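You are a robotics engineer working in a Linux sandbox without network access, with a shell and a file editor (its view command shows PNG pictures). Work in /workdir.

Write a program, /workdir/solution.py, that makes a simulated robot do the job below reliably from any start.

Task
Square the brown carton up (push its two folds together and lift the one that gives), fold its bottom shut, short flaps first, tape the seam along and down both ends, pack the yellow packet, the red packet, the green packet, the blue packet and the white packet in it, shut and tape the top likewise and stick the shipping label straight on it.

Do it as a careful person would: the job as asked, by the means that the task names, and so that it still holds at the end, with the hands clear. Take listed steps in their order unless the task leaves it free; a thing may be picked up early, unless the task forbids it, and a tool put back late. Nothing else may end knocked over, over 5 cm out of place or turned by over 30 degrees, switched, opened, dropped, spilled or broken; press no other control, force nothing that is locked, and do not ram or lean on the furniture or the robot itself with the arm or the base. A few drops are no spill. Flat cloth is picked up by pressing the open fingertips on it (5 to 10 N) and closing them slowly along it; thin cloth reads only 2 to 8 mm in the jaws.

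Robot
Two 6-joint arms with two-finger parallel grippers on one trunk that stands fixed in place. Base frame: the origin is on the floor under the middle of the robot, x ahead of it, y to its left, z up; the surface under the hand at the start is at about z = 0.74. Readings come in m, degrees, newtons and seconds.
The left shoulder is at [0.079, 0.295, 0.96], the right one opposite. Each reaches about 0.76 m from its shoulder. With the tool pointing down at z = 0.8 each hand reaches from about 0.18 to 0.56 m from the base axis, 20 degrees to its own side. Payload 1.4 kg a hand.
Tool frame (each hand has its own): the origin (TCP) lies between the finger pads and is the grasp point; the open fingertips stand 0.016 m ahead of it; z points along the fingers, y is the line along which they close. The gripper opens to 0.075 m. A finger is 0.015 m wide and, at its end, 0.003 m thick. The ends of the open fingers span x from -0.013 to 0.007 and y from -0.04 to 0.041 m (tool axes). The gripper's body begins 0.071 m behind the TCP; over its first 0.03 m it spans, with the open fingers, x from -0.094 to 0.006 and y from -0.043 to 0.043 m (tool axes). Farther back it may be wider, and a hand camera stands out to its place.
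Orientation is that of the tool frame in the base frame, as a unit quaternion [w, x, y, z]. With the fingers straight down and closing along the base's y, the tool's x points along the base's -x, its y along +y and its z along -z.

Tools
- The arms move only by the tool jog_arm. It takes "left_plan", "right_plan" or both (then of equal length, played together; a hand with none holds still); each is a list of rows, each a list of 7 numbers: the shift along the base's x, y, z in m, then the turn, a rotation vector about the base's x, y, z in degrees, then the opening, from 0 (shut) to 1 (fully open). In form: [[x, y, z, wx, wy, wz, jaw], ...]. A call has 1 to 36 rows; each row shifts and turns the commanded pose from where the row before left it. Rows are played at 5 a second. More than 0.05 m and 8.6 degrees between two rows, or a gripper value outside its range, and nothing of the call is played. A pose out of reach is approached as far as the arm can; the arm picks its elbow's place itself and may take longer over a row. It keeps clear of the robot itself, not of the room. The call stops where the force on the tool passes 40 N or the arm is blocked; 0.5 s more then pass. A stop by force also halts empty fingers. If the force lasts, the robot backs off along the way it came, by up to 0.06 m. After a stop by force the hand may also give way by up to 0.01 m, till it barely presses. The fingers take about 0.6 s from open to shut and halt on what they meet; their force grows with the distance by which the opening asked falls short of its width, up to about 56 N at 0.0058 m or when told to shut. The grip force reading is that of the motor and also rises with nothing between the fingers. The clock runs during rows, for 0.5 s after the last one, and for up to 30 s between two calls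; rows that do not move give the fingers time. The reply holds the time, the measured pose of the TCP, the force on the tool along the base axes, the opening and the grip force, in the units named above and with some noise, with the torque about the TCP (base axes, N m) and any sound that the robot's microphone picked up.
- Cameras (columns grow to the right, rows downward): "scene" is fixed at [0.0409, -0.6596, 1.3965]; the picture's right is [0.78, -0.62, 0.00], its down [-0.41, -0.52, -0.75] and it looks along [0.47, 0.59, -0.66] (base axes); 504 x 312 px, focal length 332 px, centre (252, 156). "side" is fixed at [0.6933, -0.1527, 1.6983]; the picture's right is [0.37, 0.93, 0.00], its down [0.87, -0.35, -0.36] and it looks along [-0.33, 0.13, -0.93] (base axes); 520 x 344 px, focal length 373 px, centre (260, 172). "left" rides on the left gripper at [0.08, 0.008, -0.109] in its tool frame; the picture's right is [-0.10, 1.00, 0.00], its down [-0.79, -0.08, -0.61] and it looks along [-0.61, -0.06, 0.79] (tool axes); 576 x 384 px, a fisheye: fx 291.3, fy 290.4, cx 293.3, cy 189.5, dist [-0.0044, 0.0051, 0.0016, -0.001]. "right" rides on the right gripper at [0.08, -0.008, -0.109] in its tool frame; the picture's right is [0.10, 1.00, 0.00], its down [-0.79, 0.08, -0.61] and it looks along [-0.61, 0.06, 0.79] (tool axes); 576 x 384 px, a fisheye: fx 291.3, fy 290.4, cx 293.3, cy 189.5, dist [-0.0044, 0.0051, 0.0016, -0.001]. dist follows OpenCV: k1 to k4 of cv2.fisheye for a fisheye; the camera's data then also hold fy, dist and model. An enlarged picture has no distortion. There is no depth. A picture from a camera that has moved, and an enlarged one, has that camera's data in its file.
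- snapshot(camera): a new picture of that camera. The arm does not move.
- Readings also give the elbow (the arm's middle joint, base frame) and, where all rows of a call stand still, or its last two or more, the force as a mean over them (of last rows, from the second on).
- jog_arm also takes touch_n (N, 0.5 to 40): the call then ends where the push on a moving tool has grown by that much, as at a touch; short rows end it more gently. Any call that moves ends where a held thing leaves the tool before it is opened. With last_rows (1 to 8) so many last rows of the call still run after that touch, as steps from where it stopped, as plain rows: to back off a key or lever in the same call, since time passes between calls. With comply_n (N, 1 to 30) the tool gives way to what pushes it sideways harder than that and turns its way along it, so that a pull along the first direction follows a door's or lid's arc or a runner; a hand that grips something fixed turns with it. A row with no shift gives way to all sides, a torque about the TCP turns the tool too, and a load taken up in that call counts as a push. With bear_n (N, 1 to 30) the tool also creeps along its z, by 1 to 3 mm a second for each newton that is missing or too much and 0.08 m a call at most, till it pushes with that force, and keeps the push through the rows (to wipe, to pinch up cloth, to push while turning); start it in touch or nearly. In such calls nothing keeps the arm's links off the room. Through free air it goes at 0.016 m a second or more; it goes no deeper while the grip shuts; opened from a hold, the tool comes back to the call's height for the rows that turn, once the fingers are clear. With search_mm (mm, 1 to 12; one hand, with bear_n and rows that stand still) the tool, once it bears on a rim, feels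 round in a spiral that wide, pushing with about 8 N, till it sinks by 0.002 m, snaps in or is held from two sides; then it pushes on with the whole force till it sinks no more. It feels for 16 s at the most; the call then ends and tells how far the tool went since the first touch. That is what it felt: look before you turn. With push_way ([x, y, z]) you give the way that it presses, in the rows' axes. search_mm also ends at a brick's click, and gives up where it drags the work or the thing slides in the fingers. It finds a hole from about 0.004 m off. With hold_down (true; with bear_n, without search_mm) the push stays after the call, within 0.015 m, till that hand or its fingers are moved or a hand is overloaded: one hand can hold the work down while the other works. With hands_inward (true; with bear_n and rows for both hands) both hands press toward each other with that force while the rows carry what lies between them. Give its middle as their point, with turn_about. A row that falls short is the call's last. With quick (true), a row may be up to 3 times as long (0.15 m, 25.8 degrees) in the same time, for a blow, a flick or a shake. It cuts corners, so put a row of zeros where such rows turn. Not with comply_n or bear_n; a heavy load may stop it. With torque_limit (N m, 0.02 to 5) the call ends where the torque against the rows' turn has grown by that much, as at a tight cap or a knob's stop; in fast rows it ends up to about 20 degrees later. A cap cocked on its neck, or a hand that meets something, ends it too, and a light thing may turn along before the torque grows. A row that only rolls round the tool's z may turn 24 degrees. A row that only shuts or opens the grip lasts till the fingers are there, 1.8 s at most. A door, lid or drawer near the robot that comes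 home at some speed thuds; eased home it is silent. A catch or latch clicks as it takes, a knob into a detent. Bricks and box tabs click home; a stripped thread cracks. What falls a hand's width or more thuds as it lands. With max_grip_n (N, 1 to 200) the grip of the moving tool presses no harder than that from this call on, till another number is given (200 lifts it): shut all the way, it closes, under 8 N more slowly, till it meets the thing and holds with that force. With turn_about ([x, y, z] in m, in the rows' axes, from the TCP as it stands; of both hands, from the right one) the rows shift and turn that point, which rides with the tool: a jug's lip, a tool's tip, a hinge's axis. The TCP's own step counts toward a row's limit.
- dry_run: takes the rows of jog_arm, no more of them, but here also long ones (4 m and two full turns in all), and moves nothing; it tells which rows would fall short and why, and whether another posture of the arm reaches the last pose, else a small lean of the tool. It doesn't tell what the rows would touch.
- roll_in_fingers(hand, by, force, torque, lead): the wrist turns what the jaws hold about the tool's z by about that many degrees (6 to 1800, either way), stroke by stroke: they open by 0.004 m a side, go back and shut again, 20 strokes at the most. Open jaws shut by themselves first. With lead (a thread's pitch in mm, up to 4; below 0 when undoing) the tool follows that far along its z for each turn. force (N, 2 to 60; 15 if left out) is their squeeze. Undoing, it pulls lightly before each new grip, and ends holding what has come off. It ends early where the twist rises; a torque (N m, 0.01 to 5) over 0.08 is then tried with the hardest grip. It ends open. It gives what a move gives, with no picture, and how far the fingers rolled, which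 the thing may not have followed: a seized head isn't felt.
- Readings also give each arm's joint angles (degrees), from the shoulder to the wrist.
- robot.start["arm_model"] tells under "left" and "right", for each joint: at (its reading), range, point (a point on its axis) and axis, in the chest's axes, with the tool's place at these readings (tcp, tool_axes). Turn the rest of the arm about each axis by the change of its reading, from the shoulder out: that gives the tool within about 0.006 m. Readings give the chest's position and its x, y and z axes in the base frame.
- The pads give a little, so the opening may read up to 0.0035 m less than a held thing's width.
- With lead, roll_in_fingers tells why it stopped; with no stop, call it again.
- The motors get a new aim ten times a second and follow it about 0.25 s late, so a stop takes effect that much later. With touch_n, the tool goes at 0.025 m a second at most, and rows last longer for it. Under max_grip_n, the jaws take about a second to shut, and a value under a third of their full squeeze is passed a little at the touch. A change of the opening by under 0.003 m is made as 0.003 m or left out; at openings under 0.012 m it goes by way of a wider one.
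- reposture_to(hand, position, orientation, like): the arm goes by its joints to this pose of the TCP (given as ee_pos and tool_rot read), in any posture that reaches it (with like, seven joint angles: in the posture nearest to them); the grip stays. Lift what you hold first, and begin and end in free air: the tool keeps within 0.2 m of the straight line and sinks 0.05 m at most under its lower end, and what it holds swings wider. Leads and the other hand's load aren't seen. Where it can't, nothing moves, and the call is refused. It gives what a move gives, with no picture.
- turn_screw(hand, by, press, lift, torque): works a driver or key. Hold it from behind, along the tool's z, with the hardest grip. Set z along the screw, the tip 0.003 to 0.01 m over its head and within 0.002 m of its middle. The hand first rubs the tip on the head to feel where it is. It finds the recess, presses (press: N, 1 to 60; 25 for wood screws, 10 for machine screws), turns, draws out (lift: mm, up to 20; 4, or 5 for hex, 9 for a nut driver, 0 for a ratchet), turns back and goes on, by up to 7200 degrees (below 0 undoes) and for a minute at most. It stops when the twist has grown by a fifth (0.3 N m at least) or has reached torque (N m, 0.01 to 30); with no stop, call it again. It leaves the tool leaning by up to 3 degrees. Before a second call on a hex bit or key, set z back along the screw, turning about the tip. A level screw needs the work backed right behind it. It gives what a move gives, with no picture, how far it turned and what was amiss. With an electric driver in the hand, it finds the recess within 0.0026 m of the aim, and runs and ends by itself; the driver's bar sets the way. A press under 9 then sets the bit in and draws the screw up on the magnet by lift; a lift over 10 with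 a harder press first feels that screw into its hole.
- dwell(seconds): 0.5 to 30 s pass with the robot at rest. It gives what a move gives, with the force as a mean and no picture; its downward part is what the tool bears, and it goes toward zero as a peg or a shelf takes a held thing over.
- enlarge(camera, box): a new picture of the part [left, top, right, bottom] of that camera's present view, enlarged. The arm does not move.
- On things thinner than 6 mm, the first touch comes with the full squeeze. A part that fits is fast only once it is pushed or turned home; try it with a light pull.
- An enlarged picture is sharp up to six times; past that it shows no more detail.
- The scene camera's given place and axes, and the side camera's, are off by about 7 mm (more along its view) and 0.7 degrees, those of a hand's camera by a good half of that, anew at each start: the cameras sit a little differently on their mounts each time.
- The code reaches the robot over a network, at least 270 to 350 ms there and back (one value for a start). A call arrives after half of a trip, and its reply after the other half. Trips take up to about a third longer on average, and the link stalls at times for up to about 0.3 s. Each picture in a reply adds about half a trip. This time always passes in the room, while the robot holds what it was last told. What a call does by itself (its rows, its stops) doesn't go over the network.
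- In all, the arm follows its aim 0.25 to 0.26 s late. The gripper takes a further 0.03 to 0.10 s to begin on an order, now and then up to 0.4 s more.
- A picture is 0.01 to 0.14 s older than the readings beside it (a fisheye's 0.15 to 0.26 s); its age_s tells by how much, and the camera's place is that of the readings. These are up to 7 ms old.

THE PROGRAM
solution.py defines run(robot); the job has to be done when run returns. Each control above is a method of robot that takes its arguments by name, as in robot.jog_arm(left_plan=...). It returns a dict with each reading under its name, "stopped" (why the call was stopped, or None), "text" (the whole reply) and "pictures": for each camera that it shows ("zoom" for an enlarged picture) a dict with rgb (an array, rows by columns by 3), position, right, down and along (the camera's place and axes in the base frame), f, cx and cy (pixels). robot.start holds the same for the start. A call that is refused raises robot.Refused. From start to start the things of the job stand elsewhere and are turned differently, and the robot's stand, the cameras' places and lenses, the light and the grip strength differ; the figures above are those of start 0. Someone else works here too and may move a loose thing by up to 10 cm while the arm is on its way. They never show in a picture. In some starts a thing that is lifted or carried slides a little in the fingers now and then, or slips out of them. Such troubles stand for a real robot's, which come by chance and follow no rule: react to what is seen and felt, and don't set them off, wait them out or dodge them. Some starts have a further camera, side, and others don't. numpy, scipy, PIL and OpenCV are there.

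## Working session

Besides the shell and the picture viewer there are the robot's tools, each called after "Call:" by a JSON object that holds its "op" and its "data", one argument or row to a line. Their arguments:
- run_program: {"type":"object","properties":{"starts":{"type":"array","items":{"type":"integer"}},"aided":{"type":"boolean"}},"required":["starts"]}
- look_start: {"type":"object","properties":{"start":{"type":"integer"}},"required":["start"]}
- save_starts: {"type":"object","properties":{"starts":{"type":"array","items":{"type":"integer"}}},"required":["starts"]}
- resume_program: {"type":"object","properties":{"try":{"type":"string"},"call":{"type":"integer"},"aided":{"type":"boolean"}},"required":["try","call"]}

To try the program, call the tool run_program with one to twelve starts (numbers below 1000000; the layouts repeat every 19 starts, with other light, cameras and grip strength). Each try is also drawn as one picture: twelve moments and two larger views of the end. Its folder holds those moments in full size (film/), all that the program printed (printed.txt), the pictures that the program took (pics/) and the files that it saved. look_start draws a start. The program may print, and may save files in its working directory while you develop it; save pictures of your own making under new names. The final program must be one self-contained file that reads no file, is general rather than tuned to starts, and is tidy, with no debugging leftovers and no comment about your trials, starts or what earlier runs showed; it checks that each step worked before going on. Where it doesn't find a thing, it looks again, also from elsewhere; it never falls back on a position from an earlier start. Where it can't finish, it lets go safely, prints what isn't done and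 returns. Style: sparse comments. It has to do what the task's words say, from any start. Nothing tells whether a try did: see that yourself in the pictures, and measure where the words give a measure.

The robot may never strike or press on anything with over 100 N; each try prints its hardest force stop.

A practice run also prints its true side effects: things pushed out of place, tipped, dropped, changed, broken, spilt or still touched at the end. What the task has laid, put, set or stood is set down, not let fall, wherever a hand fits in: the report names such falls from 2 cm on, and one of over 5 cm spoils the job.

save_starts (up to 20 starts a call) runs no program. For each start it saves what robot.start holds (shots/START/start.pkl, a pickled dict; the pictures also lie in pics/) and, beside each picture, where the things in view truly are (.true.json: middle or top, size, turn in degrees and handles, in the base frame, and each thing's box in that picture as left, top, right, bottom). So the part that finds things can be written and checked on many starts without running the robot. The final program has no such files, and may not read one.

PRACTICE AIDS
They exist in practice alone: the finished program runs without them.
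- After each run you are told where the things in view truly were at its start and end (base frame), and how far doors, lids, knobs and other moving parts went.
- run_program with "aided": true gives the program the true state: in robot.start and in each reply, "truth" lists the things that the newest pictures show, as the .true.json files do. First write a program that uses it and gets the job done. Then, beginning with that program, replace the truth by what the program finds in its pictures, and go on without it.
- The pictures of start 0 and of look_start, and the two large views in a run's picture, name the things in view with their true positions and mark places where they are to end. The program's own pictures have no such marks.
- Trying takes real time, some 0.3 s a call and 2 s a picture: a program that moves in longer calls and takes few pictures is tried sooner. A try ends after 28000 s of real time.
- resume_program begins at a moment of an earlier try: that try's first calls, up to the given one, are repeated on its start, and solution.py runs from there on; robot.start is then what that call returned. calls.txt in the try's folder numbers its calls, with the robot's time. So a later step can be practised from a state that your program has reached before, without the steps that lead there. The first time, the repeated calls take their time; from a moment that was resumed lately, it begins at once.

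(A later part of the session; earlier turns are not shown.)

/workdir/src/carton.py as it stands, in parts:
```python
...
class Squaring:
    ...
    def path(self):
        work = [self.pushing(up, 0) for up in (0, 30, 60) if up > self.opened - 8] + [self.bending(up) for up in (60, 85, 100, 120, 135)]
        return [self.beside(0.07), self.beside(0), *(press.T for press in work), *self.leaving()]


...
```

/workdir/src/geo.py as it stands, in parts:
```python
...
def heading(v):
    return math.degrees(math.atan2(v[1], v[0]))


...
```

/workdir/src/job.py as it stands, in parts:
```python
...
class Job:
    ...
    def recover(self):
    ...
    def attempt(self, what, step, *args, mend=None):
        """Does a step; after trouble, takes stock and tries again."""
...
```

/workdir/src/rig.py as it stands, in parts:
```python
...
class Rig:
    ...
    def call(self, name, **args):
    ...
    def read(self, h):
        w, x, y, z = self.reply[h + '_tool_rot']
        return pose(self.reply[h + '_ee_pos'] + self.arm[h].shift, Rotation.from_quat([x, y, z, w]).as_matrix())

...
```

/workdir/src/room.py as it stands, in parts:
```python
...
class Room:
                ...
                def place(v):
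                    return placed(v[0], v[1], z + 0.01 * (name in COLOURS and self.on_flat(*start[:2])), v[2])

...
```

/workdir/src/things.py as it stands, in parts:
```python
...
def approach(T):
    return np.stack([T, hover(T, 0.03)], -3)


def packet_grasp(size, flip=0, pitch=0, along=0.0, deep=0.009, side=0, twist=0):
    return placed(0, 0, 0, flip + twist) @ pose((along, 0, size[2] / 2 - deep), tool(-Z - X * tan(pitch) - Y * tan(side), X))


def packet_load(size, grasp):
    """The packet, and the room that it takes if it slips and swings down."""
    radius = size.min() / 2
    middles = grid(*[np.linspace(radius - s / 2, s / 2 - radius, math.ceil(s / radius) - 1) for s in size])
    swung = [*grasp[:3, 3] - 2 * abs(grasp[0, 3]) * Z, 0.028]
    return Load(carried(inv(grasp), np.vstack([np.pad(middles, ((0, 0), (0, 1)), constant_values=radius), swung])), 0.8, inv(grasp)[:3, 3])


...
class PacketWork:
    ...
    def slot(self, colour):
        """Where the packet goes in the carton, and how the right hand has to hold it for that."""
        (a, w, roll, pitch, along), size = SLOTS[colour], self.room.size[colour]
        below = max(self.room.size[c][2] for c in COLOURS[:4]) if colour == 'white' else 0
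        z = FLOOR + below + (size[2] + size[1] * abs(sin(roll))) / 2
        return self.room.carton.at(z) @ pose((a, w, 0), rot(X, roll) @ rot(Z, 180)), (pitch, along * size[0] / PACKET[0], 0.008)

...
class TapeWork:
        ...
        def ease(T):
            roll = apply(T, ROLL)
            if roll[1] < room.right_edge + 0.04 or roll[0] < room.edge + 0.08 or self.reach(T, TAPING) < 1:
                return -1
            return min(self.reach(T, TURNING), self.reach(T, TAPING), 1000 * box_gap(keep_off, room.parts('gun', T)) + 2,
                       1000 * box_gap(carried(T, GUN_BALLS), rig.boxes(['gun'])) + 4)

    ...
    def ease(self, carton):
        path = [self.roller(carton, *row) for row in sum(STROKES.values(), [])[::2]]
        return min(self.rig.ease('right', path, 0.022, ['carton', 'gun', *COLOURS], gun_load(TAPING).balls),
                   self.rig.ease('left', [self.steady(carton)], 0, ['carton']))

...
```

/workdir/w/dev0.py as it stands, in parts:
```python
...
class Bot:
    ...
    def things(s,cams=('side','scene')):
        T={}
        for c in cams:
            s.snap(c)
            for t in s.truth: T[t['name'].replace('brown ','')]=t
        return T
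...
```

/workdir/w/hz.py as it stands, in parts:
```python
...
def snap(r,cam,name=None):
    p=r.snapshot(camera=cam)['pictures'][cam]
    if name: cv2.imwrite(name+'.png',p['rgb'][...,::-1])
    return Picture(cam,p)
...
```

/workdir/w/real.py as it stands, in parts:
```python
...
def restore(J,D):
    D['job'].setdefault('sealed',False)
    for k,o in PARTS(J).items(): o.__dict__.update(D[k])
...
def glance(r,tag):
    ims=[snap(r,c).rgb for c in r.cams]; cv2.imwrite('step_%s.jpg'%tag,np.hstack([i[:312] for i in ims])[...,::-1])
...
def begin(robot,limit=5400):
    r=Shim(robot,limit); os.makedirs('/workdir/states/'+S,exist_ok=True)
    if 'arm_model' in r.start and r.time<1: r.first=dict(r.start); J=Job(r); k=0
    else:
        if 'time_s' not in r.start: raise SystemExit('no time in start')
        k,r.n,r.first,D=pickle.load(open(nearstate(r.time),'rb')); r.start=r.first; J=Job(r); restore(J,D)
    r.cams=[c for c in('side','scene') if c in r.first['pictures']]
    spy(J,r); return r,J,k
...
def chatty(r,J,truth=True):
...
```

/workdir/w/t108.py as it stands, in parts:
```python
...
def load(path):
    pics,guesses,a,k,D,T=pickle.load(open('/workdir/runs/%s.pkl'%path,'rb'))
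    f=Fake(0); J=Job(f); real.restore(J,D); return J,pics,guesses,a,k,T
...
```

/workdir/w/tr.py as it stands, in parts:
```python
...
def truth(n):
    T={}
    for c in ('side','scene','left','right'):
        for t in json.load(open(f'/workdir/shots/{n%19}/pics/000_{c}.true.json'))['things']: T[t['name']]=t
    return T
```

```bash
cd /workdir; ./lc 106_start50 "step 9" 24 260; grep -E "^(5[89][0-9]|6[0-4][0-9]) " runs/106_start50/calls.txt | tr '\n' ';' | cut -c1-1800; ls states/50
```

```text
== step 9 packing the yellow packet call 485 t942
 #495 see yellow True [0.236 0.096] err[-1 2 0] dyaw-0.5
 #506 see yellow True [0.252 0.103] err[-2 2 0] dyaw-0.5
 coloured 0.45
 now (0.435 -0.173 -41 sh0 SF e0 n0 f0) err[ 4 -2 1] dyaw0.4 bW=90 rW=90
== step 10 packing the red packet call 519 t1022
 #529 see red True [0.251 0.259] err[0 1 0] dyaw-0.7
 #540 see red False 
 #546 see red True [0.227 0.087] err[-2 1 0] dyaw0.2
!! TROUBLE packing the red packet : the red packet has moved ['pack:82', 'pack:168', 'pick:59', 'require:26'] call 546
 t1075 l p[0.272 0.471 0.998] e[ 2. 1. -2.] er0.7 F[ 0.3 0.3 -0.7] o0.0722 g0 q[-32 9 92 79 90 -33]
 t1075 r p[0.316 0.166 0.94 ] e[-1. 2. -2.] er1.0 F[-6.8 -6.7 -1.4] o0.0749 g0 q[48 58 38 78 63 97]
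 #555 fit True q0.80 (0.436 -0.171 -41 sh0 SF e0 n0 f0) err[4 0 1] dyaw0.2 bW=90 lW=90 rW=90
 #565 see red True [0.226 0.088] err[-3 2 0] dyaw0.3
 #576 see red True [0.253 0.071] err[-1 0 0] dyaw-0.1
 coloured 0.55
 now (0.436 -0.171 -41 sh0 SF e0 n0 f0) err[4 0 1] dyaw0.2 bW=90 rW=90
== step 11 packing the green packet call 589 t1169
 #599 see green True [0.383 0.135] err[2 1 0] dyaw-0.3
 #610 see green True [0.354 0.123] err[-1 0 0] dyaw0.3
!! TROUBLE packing the green packet : stopped in row 3 (right hand): the force on the tool passed its limit at 53 N (the readings are from after the stop); the commanded pose is now the measured one ['pack:82', 'pack:176', 'move:116', 'play:112'] call 616
 t1231 l p[0.271 0.471 0.997] e[0. 0. 0.] er0.0 F[-0.4 -0.3 -0.6] o0.0714 g0 q[-32 9 92 79 90 -32]
 t1231 r p[ 0.443 -0.12 0.835] e[0. 0. 0.] er0.0 F[-1. -0.6 14.1] o0.0513 g17 q[14 36 94 38 75 56]
 #638 fit False q0.26 (0.436 -0.171 -41 sh0 SF e0 n0 f0) err[35 19 1] dyaw-18.8 bW=90 fT=34 lW=90 rW=90
580 1154.8 s jog_arm;581 1157.8 s jog_arm;582 1159.7 s jog_arm;583 1161.5 s jog_arm;584 1164.4 s jog_arm;585 1165.8 s dwell;586 1166.1 s snapshot;587 1166.5 s snapshot;588 1167.2 s snapshot;589 1168.7 s dwell;590 1172.5 s jog_arm;591 1176.3 s jog_arm;592 1177.6 s dwell;593 1178.0 s snapshot;594 1179.5 s dwell;595 1179.8 s snapshot;596 1181.2 s dwell;597 1181.5 s snapshot;598 1183.1 s dwell;599 1183.4 s snapshot;600 1186.1 s jog_arm;601 1190.3 s jog_arm;602 1191.8 s jog_arm;603 1194.6 s jog_arm;604 1196.9 s jog_arm;605 1198.7 s jog_arm;606 1199.9 s jog_arm;607 1202.7 s jog_arm;608 1209.1 s jog_arm;609 1210.4 s dwell;610 1210.7 s snapshot;611 1213.4 s jog_arm;612 1217.4 s jog_arm;613 1218.8 s jog_arm;614 1225.7 s jog_arm;615 1229.3 s jog_arm;616 1230.7 s jog_arm;617 1231.1 s snapshot;618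 1231.5 s snapshot;619 1241.6 s jog_arm;620 1243.7 s jog_arm;621 1244.8 s reposture_to;622 1247.0 s jog_arm;623 1248.9 s jog_arm;624 1250.1 s jog_arm;625 1255.9 s jog_arm;626 1259.8 s jog_arm;627 1260.8 s reposture_to;628 1262.1 s dwell;629 1262.4 s snapshot;630 1263.9 s dwell;631 1264.2 s snapshot;632 1265.7 s dwell;633 1266.0 s snapshot;634 1267.5 s dwell;635 1267.9 s snapshot;636 1271.3 s jog_arm;637 1272.7 s dwell;638 1273.0 s snapshot;639 1275.2 s jog_arm;640 1276.5 s dwell;641 1276.8 s snapshot;642 1278.2 s dwell;643 1278.5 s snapshot;644 1280.9 s jog_arm;645 1282.2 s dwell;646 1282.5 s snapshot;647 1285.2 s jog_arm;648 1286.5 s dwell;649 1286.9 s snapshot;
1021.5.pkl
1168.7.pkl
1253.4.pkl
1325.6.pkl
1409.0.pkl
1461.9.pkl
1523.7.pkl
1651.9.pkl
178.1.pkl
201.2.pkl
207.8.pkl
314.3.pkl
383.9.pkl
508.1.pkl
830.9.pkl
894.8.pkl
942.4.pkl
```

```bash
cd /workdir; cat > solution.py <<'E'
import sys; sys.path.insert(0,'/workdir/w')
from real import *
def run(robot):
    r,J,k=begin(robot); rig,room,P=J.rig,J.room,J.packets
    D=pickle.load(open('/workdir/runs/106_start50/see610.pkl','rb'))[4]; restore(J,D)
    def tell(tag,c='green'): snap(r,'side'); snap(r,'scene'); t=r.truth[c+' packet']; print('   ',tag,c,t['centre'],'yaw',t['yaw'],'tilt',t['tilt'],t['foot_top_z'],'at',r.time-t['at'])
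    rig.call('dwell',seconds=.5); c='green'; style=P.slot(c)[1]
    G=np.array([packet_grasp(room.size[c],flip,*style) for flip in (0,180)]); e=rig.ease('right',approach(room.where[c]@G),.07,[c],floor=TABLE); held=G[e.argmax()]
    P.held,rig.load['right']=('right',c,held),packet_load(room.size[c],held); del rig.things[c]
    rig.jaw['right']=0; rig.sent['right']=rig.read('right'); tell('start'); glance(r,'a')
    sd=P.set_down; pl=rig.play
    def set_down(place,way,swung=False):
        sd(place,way,swung); print('   aim',place[:3,3].round(3),heading(place[:,0])); tell('laid'); glance(r,'b')
    P.set_down=set_down
    chatty(r,J,False)
    J.recover(); rig.play=pl; P.set_down=sd; tell('found'); print(room.where[c][:3,3].round(3),room.size[c])
    print(J.attempt('green',J.pack,c)); tell('end')
E
```

```text
(no output)
```

Call:
{"op": "resume_program", "data": {
  "try": "106_start50",
  "call": 614,
  "aided": true
}}

```text
start 50: the program ran to its end; ended at 1343 s after 79 calls; force stops 0; side effects: none; picture: runs/113_start50/film.png
truly, at the start (base frame, m): brown carton middle [0.331, -0.112, 0.742], turned -69.0 degrees; yellow packet middle [0.237, 0.094, 0.757], turned -118.0 degrees; brown carton inside top [0.289, -0.128, 0.828], turned -69.0 degrees; red packet middle [0.251, 0.258, 0.757], turned -127.0 degrees; green packet middle [0.381, 0.134, 0.757], turned -98.0 degrees; blue packet middle [0.445, 0.249, 0.757], turned -7.0 degrees; white packet middle [0.458, 0.118, 0.757], turned -93.0 degrees; shipping label middle [0.6, 0.171, 0.815], turned -116.0 degrees; brown carton left wall middle [0.318, -0.08, 0.749], turned to 2.0 degrees (shut 90.0, open 0.0); brown carton left bottom flap middle [0.234, -0.112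, 0.749], turned to 0.0 degrees (shut 90.0, open 0.0); brown carton left top flap middle [0.402, -0.047, 0.749], turned to 0.0 degrees (shut 90.0, open 0.0); brown carton front bottom flap middle [0.243, -0.146, 0.742], turned to 0.0 degrees (shut 90.0, open 0.0); brown carton front top flap middle [0.418, -0.079, 0.742], turned to 0.0 degrees (shut 90.0, open 0.0); brown carton back wall middle [0.392, -0.271, 0.752], turned to 178.0 degrees (shut 90.0, open 0.0); brown carton back bottom flap middle [0.304, -0.305, 0.752], turned to 0.0 degrees (shut 90.0, open 0.0); brown carton back top flap middle [0.479, -0.237, 0.752], turned to 0.0 degrees (shut 90.0, open 0.0)
truly, at the end (base frame, m): brown carton middle [0.429, -0.162, 0.792], turned -24.0 degrees; yellow packet middle [0.464, -0.234, 0.764], turned -25.0 degrees; brown carton inside top [0.394, -0.242, 0.748], turned -24.0 degrees; red packet middle [0.435, -0.289, 0.764], turned 155.0 degrees; green packet middle [0.372, -0.197, 0.764], turned 155.0 degrees; blue packet middle [0.445, 0.249, 0.757], turned -7.0 degrees; white packet middle [0.458, 0.118, 0.757], turned -93.0 degrees; shipping label middle [0.6, 0.171, 0.815], turned -116.0 degrees; brown carton front top flap middle [0.429, -0.163, 0.886], turned to 1.4 degrees (shut 90.0, open 0.0); brown carton back top flap middle [0.361, -0.321, 0.886], turned to 0.7 degrees (shut 90.0, open 0.0); brown carton left top flap middle [0.284, -0.193, 0.882], turned to 1.2 degrees (shut 90.0, open 0.0); brown carton right top flap middle [0.507, -0.291, 0.882], turned to -0.8 degrees (shut 90.0, open 0.0); brown carton back wall middle [0.36, -0.322, 0.792], turned to 90.5 degrees (shut 90.0, open 0.0); brown carton left wall middle [0.283, -0.193, 0.792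], turned to 89.5 degrees (shut 90.0, open 0.0); brown carton right wall middle [0.506, -0.291, 0.792], turned to 89.5 degrees (shut 90.0, open 0.0); brown carton front bottom flap middle [0.412, -0.202, 0.742], turned to 90.1 degrees (shut 90.0, open 0.0)
truly, parts that move: brown carton left wall turns from 90 (shut) to 0 (open) degrees: 2 at the start, 2 to 89.5 on the way, 89.5 at the end; brown carton left bottom flap turns from 90 (shut) to 0 (open) degrees: 0 at the start, 0 to 89.9 on the way, 89.8 at the end; brown carton left top flap turns from 90 (shut) to 0 (open) degrees: 0 at the start, 0 to 1.2 on the way, 1.2 at the end; brown carton front bottom flap turns from 90 (shut) to 0 (open) degrees: 0 at the start, 0 to 90.1 on the way, 90.1 at the end; brown carton front top flap turns from 90 (shut) to 0 (open) degrees: 0 at the start, 0 to 2.6 on the way, 1.4 at the end; brown carton back wall turns from 90 (shut) to 0 (open) degrees: 178 at the start, 90.5 to 178 on the way, 90.5 at the end; brown carton back bottom flap turns from 90 (shut) to 0 (open) degrees: 0 at the start, 0 to 90.1 on the way, 90.1 at the end; brown carton back top flap turns from 90 (shut) to 0 (open) degrees: 0 at the start, 0 to 0.7 on the way, 0.7 at the end
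```

```bash
cd /workdir; cd $(./last); cut -c1-220 log.txt | head -70
```

```text
state /workdir/states/50/1253.4.pkl 1225.7
    start green [0.433, -0.131, 0.912] yaw 78.0 tilt 85 [0.859, 0.964] at 0.0
    #643  r[ 0.249 -0.095  0.832] e[-6 -3  5] 1° F[2 2 9]
    #644  r[ 0.281 -0.041  0.756] e[ -9 -10   7] 3° F[-3 -5  4]
    #645  r[ 0.287 -0.033  0.753] e[-4 -3  3] 1° F[2 1 1]
    #646  r[ 0.29  -0.028  0.81 ] e[-1  0 -1] 1° F[ 1  0 -3]
   aim [ 0.279 -0.05   0.757] -120.00000000000004
    laid green [0.282, -0.041, 0.757] yaw -120.0 tilt 0 [0.74, 0.774] at 0.0
    #651  r[ 0.268 -0.474  0.984] e[-2 -3  0] 2° F[ 4 -2  2]
    #652  l[0.389 0.042 0.979] e[-1  3 -5] 2° F[0 1 2]
    #661  r[ 0.385 -0.39   1.048] e[-9 -3 -2] 3° F[ 0 -1 -2]
  #663 fit True q0.76 (0.399 -0.246 -28 sh0 SF e29 n4 f2) err[ 4 -4  1] dyaw-4.0 tilt90 bW=90 lW=90 rW=90 cpu0.2
    #664  l[ 0.335 -0.086  1.07 ] e[ 0 -1  0] 2° F[-1  0 -2]
    #673  r[ 0.362 -0.356  1.023] e[-7 -1  1] 2° F[ 4 -2  3]
  #675 fit True q0.90 (0.397 -0.243 -24 sh0 SF e3 n2 f3) err[ 3 -1  1] dyaw-0.1 tilt90 bB=90 bW=90 lW=90 rW=90 cpu0.3
    #676  r[ 0.268 -0.471  0.986] e[-2 -1  2] 1° F[-4  4 -2]
    #677  l[0.338 0.127 0.868] e[ 4  0 -3] 2° F[-1  0  2]
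    #686  l[ 0.34  -0.072  0.981] e[ 1  0 -2] 1° F[-1  2 -3]
  #694 see green True [ 0.28  -0.041] err[-2  0  0] dyaw0.6
    found green [0.282, -0.041, 0.757] yaw -120.0 tilt 0 [0.74, 0.774] at 0.0
[ 0.28  -0.041  0.757] [0.095 0.05  0.034]
  #700 see green True [ 0.282 -0.04 ] err[0 1 0] dyaw0.9
   likeness 0.84 ('right', 'green') [-24.   0.   9.]
   coloured 0.60
True
    end green [0.372, -0.197, 0.764] yaw 155.0 tilt 0 [0.747, 0.781] at 0.0
```

```bash
cd /workdir; cd $(./last); python3 -c "
import cv2,numpy as np
cv2.imwrite('/tmp/v.jpg',np.vstack([cv2.imread('step_a.jpg'),cv2.imread('step_b.jpg')]))"; sed -n '614,622p' calls.txt
```

```text
614 1225.7 s jog_arm
615 1227.1 s dwell
616 1227.4 s snapshot
617 1227.9 s snapshot
618 1228.3 s snapshot
619 1228.8 s snapshot
620 1236.8 s jog_arm
621 1240.5 s jog_arm
622 1242.3 s jog_arm
```

View /tmp/v.jpg

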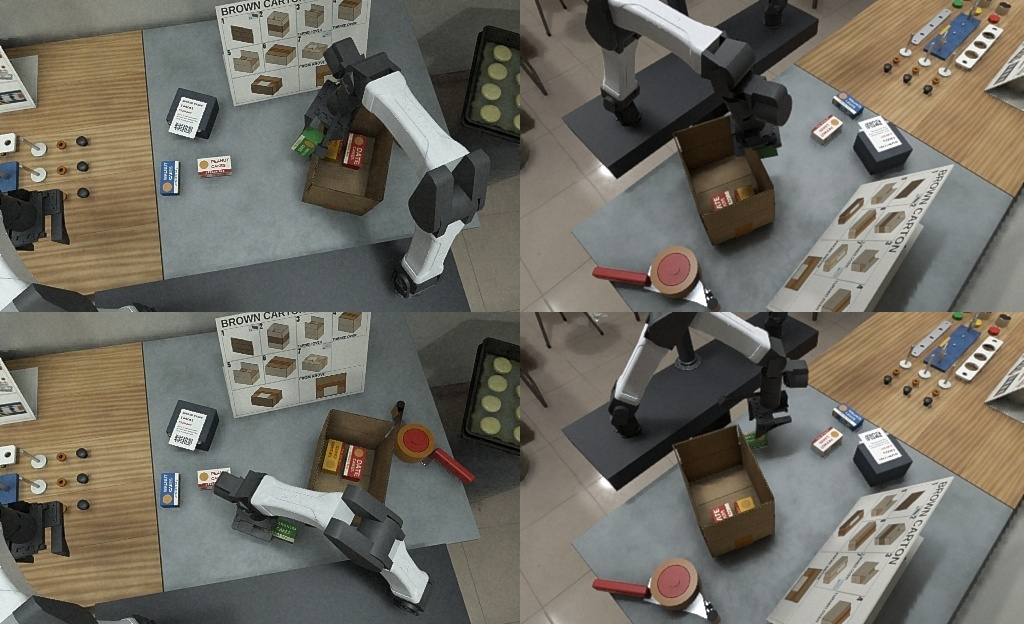

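```bash
cd /workdir; ls -d runs/106_* runs/10[0-5]_* | tr '\n' ' '; cat w/stub.py; cd w; python3 sim.py 6 | cut -c1-200; python3 build.py /tmp/built.py; wc /tmp/built.py; grep -n bearings ../src/*.py; cp ../w/stub.py ../solution.py; rm -rf ../src_114; cp -r ../src ../src_114; df -h /workdir | tail -1
```

```text
runs/101_start13 runs/102_start0 runs/103_start19 runs/103_start20 runs/103_start21 runs/103_start22 runs/103_start23 runs/103_start26 runs/103_start30 runs/103_start33 runs/103_start34 runs/103_start35 runs/103_start36 runs/103_start37 runs/104_start26 runs/105_start26 runs/106_start42 runs/106_start43 runs/106_start44 runs/106_start45 runs/106_start46 runs/106_start47 runs/106_start48 runs/106_start50 runs/106_start51 runs/106_start52 runs/106_start55 runs/106_start56 import sys; sys.path.insert(0,'/workdir/w')
from real import *
def hook(r,J):
    w=J.rig.weigh
    def weigh(h,T): w(h,T); print('   weight %.2f'%J.rig.load[h].weight)
    J.rig.weigh=weigh
def run(robot): go(robot,18,4,hook)
6 e0.22 w0.20 | lY lG rW lW | | slide(0.47 -0.28 -80) | | | slide(0.42 -0.18 -75) | | lY rY | rR | lG rG | lB rB | lW rW | | | | | | t [1014] cpu 25
2518 lines; unused: ['bearings', 'run']
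undefined: []
long lines: []
  2517  15089 123713 /tmp/built.py
../src/eyes.py:39:    def bearings(self, uv):
/dev/vda        252G   14G   68G  17% /
```

Call:
{"op": "run_program", "data": {
  "starts": [57,58,59,60,62,63,64,65,66,68,72,73],
  "aided": true
}}

```text
start 57: the program ran to its end; ended at 1930 s after 1070 calls; force stops 0; side effects: none; picture: runs/114_start57/film.png
truly, at the start (base frame, m): brown carton middle [0.377, -0.099, 0.742], turned -89.0 degrees; yellow packet middle [0.328, 0.108, 0.757], turned 93.0 degrees; brown carton inside top [0.332, -0.1, 0.828], turned -89.0 degrees; red packet middle [0.227, 0.166, 0.757], turned 83.0 degrees; green packet middle [0.424, 0.13, 0.757], turned -78.0 degrees; blue packet middle [0.408, 0.246, 0.757], turned 23.0 degrees; white packet middle [0.558, 0.033, 0.757], turned -92.0 degrees; shipping label middle [0.582, 0.194, 0.815], turned -97.0 degrees; brown carton left bottom flap middle [0.286, -0.066, 0.749], turned to 0.0 degrees (shut 90.0, open 0.0); brown carton front bottom flap middle [0.283, -0.101, 0.742], turned to 0.0 degrees (shut 90.0, open 0.0); brown carton left wall middle [0.376, -0.064, 0.749], turned to 2.0 degrees (shut 90.0, open 0.0); brown carton left top flap middle [0.466, -0.062, 0.749], turned to 0.0 degrees (shut 90.0, open 0.0); brown carton front top flap middle [0.471, -0.097, 0.742], turned to 0.0 degrees (shut 90.0, open 0.0); brown carton back bottom flap middle [0.286, -0.271, 0.752], turned to 0.0 degrees (shut 90.0, open 0.0); brown carton back wall middle [0.38, -0.269, 0.752], turned to 178.0 degrees (shut 90.0, open 0.0); brown carton back top flap middle [0.474, -0.267, 0.752], turned to 0.0 degrees (shut 90.0, open 0.0)
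truly, at the end (base frame, m): brown carton middle [0.522, -0.109, 0.792], turned -41.0 degrees; shipping label middle [0.441, -0.21, 0.845], turned -130.0 degrees; red tape gun middle [0.337, -0.47, 0.769], turned 6.0 degrees; black pommel middle [0.443, 0.498, 0.754], turned 180.0 degrees; guide bush middle [0.443, 0.56, 0.749], turned -90.0 degrees; plunger middle [0.443, 0.63, 0.786], turned -90.0 degrees; brown carton back wall middle [0.414, -0.245, 0.792], turned to 92.3 degrees (shut 90.0, open 0.0); brown carton back top flap middle [0.442, -0.212, 0.843], turned to 90.2 degrees (shut 90.0, open 0.0); black pommel middle [0.523, 0.498, 0.754], turned 180.0 degrees; guide bush middle [0.523, 0.56, 0.749], turned -90.0 degrees; plunger middle [0.523, 0.63, 0.786], turned -90.0 degrees; brown carton right top flap middle [0.527, -0.229, 0.839], turned to 89.9 degrees (shut 90.0, open 0.0); brown carton back bottom flap middle [0.442, -0.212, 0.742], turned to 90.0 degrees (shut 90.0, open 0.0); brown carton left top flap middle [0.409, -0.125, 0.839], turned to 89.9 degrees (shut 90.0, open 0.0); black pommel middle [0.603, 0.498, 0.754], turned 180.0 degrees; brown carton right wall middle [0.561, -0.256, 0.792], turned to 87.7 degrees (shut 90.0, open 0.0)
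truly, parts that move: brown carton left bottom flap turns from 90 (shut) to 0 (open) degrees: 0 at the start, 0 to 125.2 on the way, 89.7 at the end; brown carton front bottom flap turns from 90 (shut) to 0 (open) degrees: 0 at the start, -0.4 to 90.3 on the way, 90 at the end; brown carton left wall turns from 90 (shut) to 0 (open) degrees: 2 at the start, 2 to 135 on the way, 87.7 at the end; brown carton left top flap turns from 90 (shut) to 0 (open) degrees: 0 at the start, -7 to 105.9 on the way, 89.9 at the end; brown carton front top flap turns from 90 (shut) to 0 (open) degrees: 0 at the start, -7.5 to 90.3 on the way, 90.2 at the end; brown carton back bottom flap turns from 90 (shut) to 0 (open) degrees: 0 at the start, -6.8 to 90.3 on the way, 90 at the end; brown carton back wall turns from 90 (shut) to 0 (open) degrees: 178 at the start, 45 to 178 on the way, 92.3 at the end; brown carton back top flap turns from 90 (shut) to 0 (open) degrees: 0 at the start, -2.1 to 90.3 on the way, 90.2 at the end

start 58: the program ran to its end; ended at 1857 s after 978 calls; force stops 0; side effects: none; picture: runs/114_start58/film.png
truly, at the start (base frame, m): brown carton middle [0.355, -0.03, 0.742], turned -90.0 degrees; yellow packet middle [0.341, 0.302, 0.757], turned -126.0 degrees; brown carton inside top [0.31, -0.03, 0.828], turned -90.0 degrees; red packet middle [0.24, 0.337, 0.757], turned -79.0 degrees; green packet middle [0.291, 0.174, 0.757], turned 50.0 degrees; blue packet middle [0.453, 0.346, 0.757], turned 87.0 degrees; white packet middle [0.54, 0.055, 0.757], turned -88.0 degrees; shipping label middle [0.55, 0.215, 0.815], turned -90.0 degrees; brown carton left bottom flap middle [0.265, 0.005, 0.749], turned to 0.0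 degrees (shut 90.0, open 0.0); brown carton front bottom flap middle [0.261, -0.03, 0.742], turned to 0.0 degrees (shut 90.0, open 0.0); brown carton left wall middle [0.355, 0.005, 0.749], turned to 2.0 degrees (shut 90.0, open 0.0); brown carton left top flap middle [0.445, 0.005, 0.749], turned to 0.0 degrees (shut 90.0, open 0.0); brown carton front top flap middle [0.449, -0.03, 0.742], turned to 0.0 degrees (shut 90.0, open 0.0); brown carton back bottom flap middle [0.261, -0.2, 0.752], turned to 0.0 degrees (shut 90.0, open 0.0); brown carton back wall middle [0.355, -0.2, 0.752], turned to 178.0 degrees (shut 90.0, open 0.0); brown carton back top flap middle [0.449, -0.2, 0.752], turned to 0.0 degrees (shut 90.0, open 0.0)
truly, at the end (base frame, m): brown carton middle [0.514, -0.121, 0.792], turned -40.0 degrees; shipping label middle [0.433, -0.221, 0.845], turned -129.0 degrees; red tape gun middle [0.381, -0.412, 0.769], turned 1.0 degrees; black pommel middle [0.443, 0.548, 0.754], turned 180.0 degrees; brown carton back wall middle [0.407, -0.257, 0.792], turned to 92.3 degrees (shut 90.0, open 0.0); guide bush middle [0.443, 0.61, 0.749], turned -90.0 degrees; brown carton back top flap middle [0.435, -0.224, 0.843], turned to 90.1 degrees (shut 90.0, open 0.0); black pommel middle [0.523, 0.548, 0.754], turned 180.0 degrees; brown carton right top flap middle [0.519, -0.241, 0.839], turned to 89.9 degrees (shut 90.0, open 0.0); guide bush middle [0.523, 0.61, 0.749], turned -90.0 degrees; brown carton left top flap middle [0.401, -0.137, 0.839], turned to 89.9 degrees (shut 90.0, open 0.0); plunger middle [0.523, 0.68, 0.786], turned -90.0 degrees; brown carton front top flap middle [0.486, -0.154, 0.843], turned to 90.1 degrees (shut 90.0, open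 0.0); black pommel middle [0.603, 0.548, 0.754], turned 180.0 degrees; brown carton left wall middle [0.367, -0.11, 0.792], turned to 87.7 degrees (shut 90.0, open 0.0); guide bush middle [0.603, 0.61, 0.749], turned -90.0 degrees
truly, parts that move: brown carton left bottom flap turns from 90 (shut) to 0 (open) degrees: 0 at the start, 0 to 117.8 on the way, 89.7 at the end; brown carton front bottom flap turns from 90 (shut) to 0 (open) degrees: 0 at the start, -0.4 to 90.3 on the way, 90 at the end; brown carton left wall turns from 90 (shut) to 0 (open) degrees: 2 at the start, 2 to 135 on the way, 87.7 at the end; brown carton left top flap turns from 90 (shut) to 0 (open) degrees: 0 at the start, 0 to 105.6 on the way, 89.9 at the end; brown carton front top flap turns from 90 (shut) to 0 (open) degrees: 0 at the start, -8.2 to 90.3 on the way, 90.1 at the end; brown carton back bottom flap turns from 90 (shut) to 0 (open) degrees: 0 at the start, -8 to 90.3 on the way, 90 at the end; brown carton back wall turns from 90 (shut) to 0 (open) degrees: 178 at the start, 45 to 178 on the way, 92.3 at the end; brown carton back top flap turns from 90 (shut) to 0 (open) degrees: 0 at the start, -1.8 to 90.3 on the way, 90.1 at the end

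start 59: the program ran to its end; ended at 1779 s after 951 calls; force stops 0; side effects: none; picture: runs/114_start59/film.png
truly, at the start (base frame, m): brown carton middle [0.405, -0.08, 0.742], turned -90.0 degrees; yellow packet middle [0.305, 0.13, 0.757], turned 0.0 degrees; brown carton inside top [0.36, -0.08, 0.828], turned -90.0 degrees; red packet middle [0.31, 0.275, 0.757], turned 36.0 degrees; green packet middle [0.452, 0.084, 0.757], turned 176.0 degrees; blue packet middle [0.477, 0.249, 0.757], turned -111.0 degrees; white packet middle [0.594, -0.065, 0.757], turned 83.0 degrees; shipping label middle [0.6, 0.165, 0.815], turned -90.0 degrees; brown carton front bottom flap middle [0.311, -0.08, 0.742], turned to 0.0 degrees (shut 90.0, open 0.0); brown carton left bottom flap middle [0.315, -0.045, 0.749], turned to 0.0 degrees (shut 90.0, open 0.0); brown carton left wall middle [0.405, -0.045, 0.749], turned to 2.0 degrees (shut 90.0, open 0.0); brown carton back bottom flap middle [0.311, -0.25, 0.752], turned to 0.0 degrees (shut 90.0, open 0.0); brown carton back wall middle [0.405, -0.25, 0.752], turned to 178.0 degrees (shut 90.0, open 0.0); brown carton left top flap middle [0.495, -0.045, 0.749], turned to 0.0 degrees (shut 90.0, open 0.0); brown carton front top flap middle [0.499, -0.08, 0.742], turned to 0.0 degrees (shut 90.0, open 0.0); brown carton back top flap middle [0.499, -0.25, 0.752], turned to 0.0 degrees (shut 90.0, open 0.0)
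truly, at the end (base frame, m): brown carton middle [0.514, -0.123, 0.792], turned -41.0 degrees; shipping label middle [0.434, -0.221, 0.845], turned -131.0 degrees; red tape gun middle [0.417, -0.467, 0.769], turned 5.0 degrees; brown carton back wall middle [0.406, -0.258, 0.792], turned to 92.3 degrees (shut 90.0, open 0.0); black pommel middle [0.493, 0.498, 0.754], turned 180.0 degrees; brown carton back top flap middle [0.434, -0.226, 0.843], turned to 90.1 degrees (shut 90.0, open 0.0); guide bush middle [0.493, 0.56, 0.749], turned -90.0 degrees; plunger middle [0.493, 0.63, 0.786], turned -90.0 degrees; brown carton right top flap middle [0.518, -0.243, 0.839], turned to 89.9 degrees (shut 90.0, open 0.0); black pommel middle [0.573, 0.498, 0.754], turned 180.0 degrees; brown carton left top flap middle [0.401, -0.138, 0.839], turned to 89.9 degrees (shut 90.0, open 0.0); guide bush middle [0.573, 0.56, 0.749], turned -90.0 degrees; brown carton front top flap middle [0.486, -0.155, 0.843], turned to 90.1 degrees (shut 90.0, open 0.0); plunger middle [0.573, 0.63, 0.786], turned -90.0 degrees; brown carton left wall middle [0.367, -0.111, 0.792], turned to 87.7 degrees (shut 90.0, open 0.0)
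truly, parts that move: brown carton front bottom flap turns from 90 (shut) to 0 (open) degrees: 0 at the start, -1.5 to 90.3 on the way, 90 at the end; brown carton left bottom flap turns from 90 (shut) to 0 (open) degrees: 0 at the start, 0 to 117.8 on the way, 89.8 at the end; brown carton left wall turns from 90 (shut) to 0 (open) degrees: 2 at the start, 2 to 135 on the way, 87.7 at the end; brown carton back bottom flap turns from 90 (shut) to 0 (open) degrees: 0 at the start, -8 to 90.3 on the way, 90 at the end; brown carton back wall turns from 90 (shut) to 0 (open) degrees: 178 at the start, 45 to 178 on the way, 92.3 at the end; brown carton left top flap turns from 90 (shut) to 0 (open) degrees: 0 at the start, 0 to 105.6 on the way, 89.9 at the end; brown carton front top flap turns from 90 (shut) to 0 (open) degrees: 0 at the start, -8.1 to 90.3 on the way, 90.1 at the end; brown carton back top flap turns from 90 (shut) to 0 (open) degrees: 0 at the start, -2.3 to 90.3 on the way, 90.1 at the end

start 60: the program ran to its end; ended at 1798 s after 1003 calls; force stops 0; side effects: none; picture: runs/114_start60/film.png
truly, at the start (base frame, m): yellow packet middle [0.308, 0.021, 0.757], turned -112.0 degrees; brown carton inside top [0.41, -0.18, 0.828], turned -90.0 degrees; red packet middle [0.329, 0.141, 0.757], turned -51.0 degrees; green packet middle [0.418, -0.001, 0.757], turned 178.0 degrees; blue packet middle [0.511, 0.062, 0.757], turned -84.0 degrees; white packet middle [0.648, -0.167, 0.757], turned -111.0 degrees; shipping label middle [0.65, 0.065, 0.815], turned -90.0 degrees; brown carton left bottom flap middle [0.365, -0.145, 0.749], turned to 0.0 degrees (shut 90.0, open 0.0); brown carton front bottom flap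 middle [0.361, -0.18, 0.742], turned to 0.0 degrees (shut 90.0, open 0.0); brown carton left wall middle [0.455, -0.145, 0.749], turned to 2.0 degrees (shut 90.0, open 0.0); brown carton back bottom flap middle [0.361, -0.35, 0.752], turned to 0.0 degrees (shut 90.0, open 0.0); brown carton back wall middle [0.455, -0.35, 0.752], turned to 178.0 degrees (shut 90.0, open 0.0); brown carton left top flap middle [0.545, -0.145, 0.749], turned to 0.0 degrees (shut 90.0, open 0.0); brown carton front top flap middle [0.549, -0.18, 0.742], turned to 0.0 degrees (shut 90.0, open 0.0); brown carton back top flap middle [0.549, -0.35, 0.752], turned to 0.0 degrees (shut 90.0, open 0.0); black pommel middle [0.543, 0.398, 0.754], turned 180.0 degrees
truly, at the end (base frame, m): brown carton middle [0.517, -0.122, 0.792], turned -42.0 degrees; shipping label middle [0.437, -0.219, 0.845], turned -130.0 degrees; brown carton back wall middle [0.406, -0.256, 0.792], turned to 92.3 degrees (shut 90.0, open 0.0); red tape gun middle [0.467, -0.571, 0.769], turned 4.0 degrees; brown carton back top flap middle [0.435, -0.223, 0.843], turned to 90.2 degrees (shut 90.0, open 0.0); guide bush middle [0.543, 0.46, 0.749], turned -90.0 degrees; plunger middle [0.543, 0.53, 0.786], turned -90.0 degrees; black pommel middle [0.543, 0.398, 0.754], turned 180.0 degrees; brown carton right top flap middle [0.519, -0.242, 0.839], turned to 89.9 degrees (shut 90.0, open 0.0); brown carton left top flap middle [0.404, -0.135, 0.839], turned to 89.9 degrees (shut 90.0, open 0.0); brown carton right wall middle [0.553, -0.27, 0.792], turned to 87.7 degrees (shut 90.0, open 0.0); brown carton front top flap middle [0.488, -0.154, 0.843], turned to 90.2 degrees (shut 90.0, open 0.0); guide bush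 middle [0.623, 0.46, 0.749], turned -90.0 degrees; plunger middle [0.623, 0.53, 0.786], turned -90.0 degrees; brown carton left wall middle [0.37, -0.108, 0.792], turned to 87.7 degrees (shut 90.0, open 0.0); black pommel middle [0.623, 0.398, 0.754], turned 180.0 degrees
truly, parts that move: brown carton left bottom flap turns from 90 (shut) to 0 (open) degrees: 0 at the start, 0 to 126.1 on the way, 89.7 at the end; brown carton front bottom flap turns from 90 (shut) to 0 (open) degrees: 0 at the start, -1.5 to 90.3 on the way, 90 at the end; brown carton left wall turns from 90 (shut) to 0 (open) degrees: 2 at the start, 2 to 135 on the way, 87.7 at the end; brown carton back bottom flap turns from 90 (shut) to 0 (open) degrees: 0 at the start, -8 to 90.3 on the way, 90 at the end; brown carton back wall turns from 90 (shut) to 0 (open) degrees: 178 at the start, 45 to 178 on the way, 92.3 at the end; brown carton left top flap turns from 90 (shut) to 0 (open) degrees: 0 at the start, 0 to 122 on the way, 89.9 at the end; brown carton front top flap turns from 90 (shut) to 0 (open) degrees: 0 at the start, -7.8 to 90.3 on the way, 90.2 at the end; brown carton back top flap turns from 90 (shut) to 0 (open) degrees: 0 at the start, -3.4 to 90.3 on the way, 90.2 at the end

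start 62: the program ran to its end; ended at 1706 s after 989 calls; force stops 0; side effects: none; picture: runs/114_start62/film.png
truly, at the start (base frame, m): brown carton middle [0.415, -0.193, 0.742], turned -93.0 degrees; yellow packet middle [0.315, 0.009, 0.757], turned 111.0 degrees; brown carton inside top [0.371, -0.191, 0.828], turned -93.0 degrees; red packet middle [0.354, 0.14, 0.757], turned 165.0 degrees; green packet middle [0.471, 0.009, 0.757], turned 63.0 degrees; blue packet middle [0.453, 0.129, 0.757], turned -85.0 degrees; white packet middle [0.639, -0.169, 0.757], turned -111.0 degrees; shipping label middle [0.706, 0.071, 0.815], turned -119.0 degrees; brown carton left bottom flap middle [0.327, -0.153, 0.749], turned to 0.0 degrees (shut 90.0, open 0.0); brown carton front bottom flap middle [0.321, -0.188, 0.742], turned to 0.0 degrees (shut 90.0, open 0.0); brown carton left wall middle [0.417, -0.158, 0.749], turned to 2.0 degrees (shut 90.0, open 0.0); brown carton left top flap middle [0.507, -0.163, 0.749], turned to 0.0 degrees (shut 90.0, open 0.0); brown carton back bottom flap middle [0.312, -0.357, 0.752], turned to 0.0 degrees (shut 90.0, open 0.0); brown carton front top flap middle [0.509, -0.199, 0.742], turned to 0.0 degrees (shut 90.0, open 0.0); black pommel middle [0.543, 0.398, 0.754], turned 180.0 degrees; guide bush middle [0.543, 0.46, 0.749], turned -90.0 degrees
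truly, at the end (base frame, m): brown carton middle [0.483, -0.103, 0.792], turned -41.0 degrees; yellow packet middle [0.497, -0.189, 0.764], turned 139.0 degrees; brown carton inside top [0.426, -0.168, 0.748], turned -41.0 degrees; red packet middle [0.457, -0.241, 0.764], turned 138.0 degrees; green packet middle [0.422, -0.122, 0.764], turned -41.0 degrees; blue packet middle [0.396, 0.122, 0.765], turned -85.0 degrees; white packet middle [0.349, 0.227, 0.757], turned -20.0 degrees; shipping label middle [0.706, 0.071, 0.815], turned -119.0 degrees; red tape gun middle [0.502, -0.607, 0.769], turned 28.0 degrees; brown carton right top flap middle [0.52, -0.25, 0.882], turned to -0.0 degrees (shut 90.0, open 0.0); brown carton right wall middle [0.52, -0.25, 0.792], turned to 87.8 degrees (shut 90.0, open 0.0); carton leaflet middle [0.854, -0.298, 0.873], turned -104.0 degrees; brown carton right bottom flap middle [0.487, -0.223, 0.746], turned to 89.9 degrees (shut 90.0, open 0.0); brown carton back top flap middle [0.374, -0.237, 0.886], turned to 0.9 degrees (shut 90.0, open 0.0); brown carton back wall middle [0.374, -0.238, 0.792], turned to 92.2 degrees (shut 90.0, open 0.0); brown carton back bottom flap middle [0.402, -0.205, 0.742], turned to 90.1 degrees (shut 90.0, open 0.0)
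truly, parts that move: brown carton left bottom flap turns from 90 (shut) to 0 (open) degrees: 0 at the start, 0 to 118.9 on the way, 89.9 at the end; brown carton front bottom flap turns from 90 (shut) to 0 (open) degrees: 0 at the start, -0.7 to 90.3 on the way, 90.1 at the end; brown carton left wall turns from 90 (shut) to 0 (open) degrees: 2 at the start, 2 to 135 on the way, 87.8 at the end; brown carton left top flap turns from 90 (shut) to 0 (open) degrees: 0 at the start, 0 to 2.6 on the way, 1.2 at the end; brown carton back bottom flap turns from 90 (shut) to 0 (open) degrees: 0 at the start, -8.1 to 90.3 on the way, 90.1 at the end; brown carton front top flap turns from 90 (shut) to 0 (open) degrees: 0 at the start, -8.2 to 6.8 on the way, 1 at the end; brown carton right bottom flap turns from 90 (shut) to 0 (open) degrees: -0 at the start, -0 to 119.1 on the way, 89.9 at the end; brown carton back wall turns from 90 (shut) to 0 (open) degrees: 178 at the start, 45 to 178 on the way, 92.2 at the end

start 63: the program ran to its end; ended at 1971 s after 1077 calls; force stops 0; side effects: none; picture: runs/114_start63/film.png
truly, at the start (base frame, m): brown carton middle [0.452, -0.197, 0.742], turned -81.0 degrees; yellow packet middle [0.281, 0.019, 0.757], turned 164.0 degrees; brown carton inside top [0.408, -0.205, 0.828], turned -81.0 degrees; red packet middle [0.317, 0.161, 0.757], turned -106.0 degrees; green packet middle [0.43, 0.013, 0.757], turned -40.0 degrees; blue packet middle [0.451, 0.133, 0.757], turned -14.0 degrees; white packet middle [0.605, -0.12, 0.757], turned -80.0 degrees; shipping label middle [0.638, 0.049, 0.815], turned -97.0 degrees; brown carton left bottom flap middle [0.357, -0.177, 0.749], turned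 to 0.0 degrees (shut 90.0, open 0.0); brown carton front bottom flap middle [0.359, -0.213, 0.742], turned to 0.0 degrees (shut 90.0, open 0.0); brown carton left wall middle [0.446, -0.163, 0.749], turned to 2.0 degrees (shut 90.0, open 0.0); brown carton back bottom flap middle [0.387, -0.38, 0.752], turned to 0.0 degrees (shut 90.0, open 0.0); brown carton back wall middle [0.479, -0.365, 0.752], turned to 178.0 degrees (shut 90.0, open 0.0); brown carton left top flap middle [0.535, -0.148, 0.749], turned to 0.0 degrees (shut 90.0, open 0.0); brown carton right bottom flap middle [0.396, -0.414, 0.745], turned to -0.0 degrees (shut 90.0, open 0.0); brown carton front top flap middle [0.544, -0.182, 0.742], turned to 0.0 degrees (shut 90.0, open 0.0)
truly, at the end (base frame, m): brown carton middle [0.504, -0.084, 0.792], turned -32.0 degrees; shipping label middle [0.438, -0.194, 0.845], turned -122.0 degrees; red tape gun middle [0.418, -0.565, 0.769], turned 3.0 degrees; guide bush middle [0.493, 0.46, 0.749], turned -90.0 degrees; plunger middle [0.493, 0.53, 0.786], turned -90.0 degrees; black pommel middle [0.493, 0.398, 0.754], turned 180.0 degrees; brown carton back wall middle [0.415, -0.233, 0.792], turned to 91.7 degrees (shut 90.0, open 0.0); brown carton back top flap middle [0.438, -0.197, 0.843], turned to 90.2 degrees (shut 90.0, open 0.0); guide bush middle [0.573, 0.46, 0.749], turned -90.0 degrees; plunger middle [0.573, 0.53, 0.786], turned -90.0 degrees; black pommel middle [0.573, 0.398, 0.754], turned 180.0 degrees; brown carton right top flap middle [0.525, -0.202, 0.839], turned to 89.9 degrees (shut 90.0, open 0.0); brown carton left top flap middle [0.394, -0.115, 0.839], turned to 89.9 degrees (shut 90.0, open 0.0); brown carton front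 top flap middle [0.481, -0.12, 0.843], turned to 90.2 degrees (shut 90.0, open 0.0); brown carton left wall middle [0.357, -0.093, 0.792], turned to 88.3 degrees (shut 90.0, open 0.0)
truly, parts that move: brown carton left bottom flap turns from 90 (shut) to 0 (open) degrees: 0 at the start, 0 to 114.5 on the way, 89.7 at the end; brown carton front bottom flap turns from 90 (shut) to 0 (open) degrees: 0 at the start, -1.2 to 90.3 on the way, 90 at the end; brown carton left wall turns from 90 (shut) to 0 (open) degrees: 2 at the start, 2 to 135 on the way, 88.3 at the end; brown carton back bottom flap turns from 90 (shut) to 0 (open) degrees: 0 at the start, -8.1 to 90.3 on the way, 90 at the end; brown carton back wall turns from 90 (shut) to 0 (open) degrees: 178 at the start, 45 to 178 on the way, 91.7 at the end; brown carton left top flap turns from 90 (shut) to 0 (open) degrees: 0 at the start, 0 to 105.6 on the way, 89.9 at the end; brown carton right bottom flap turns from 90 (shut) to 0 (open) degrees: -0 at the start, -0 to 121.1 on the way, 89.7 at the end; brown carton front top flap turns from 90 (shut) to 0 (open) degrees: 0 at the start, -7.5 to 90.3 on the way, 90.2 at the end

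start 64: the program ran to its end; ended at 2135 s after 1186 calls; force stops 0; side effects: none; picture: runs/114_start64/film.png
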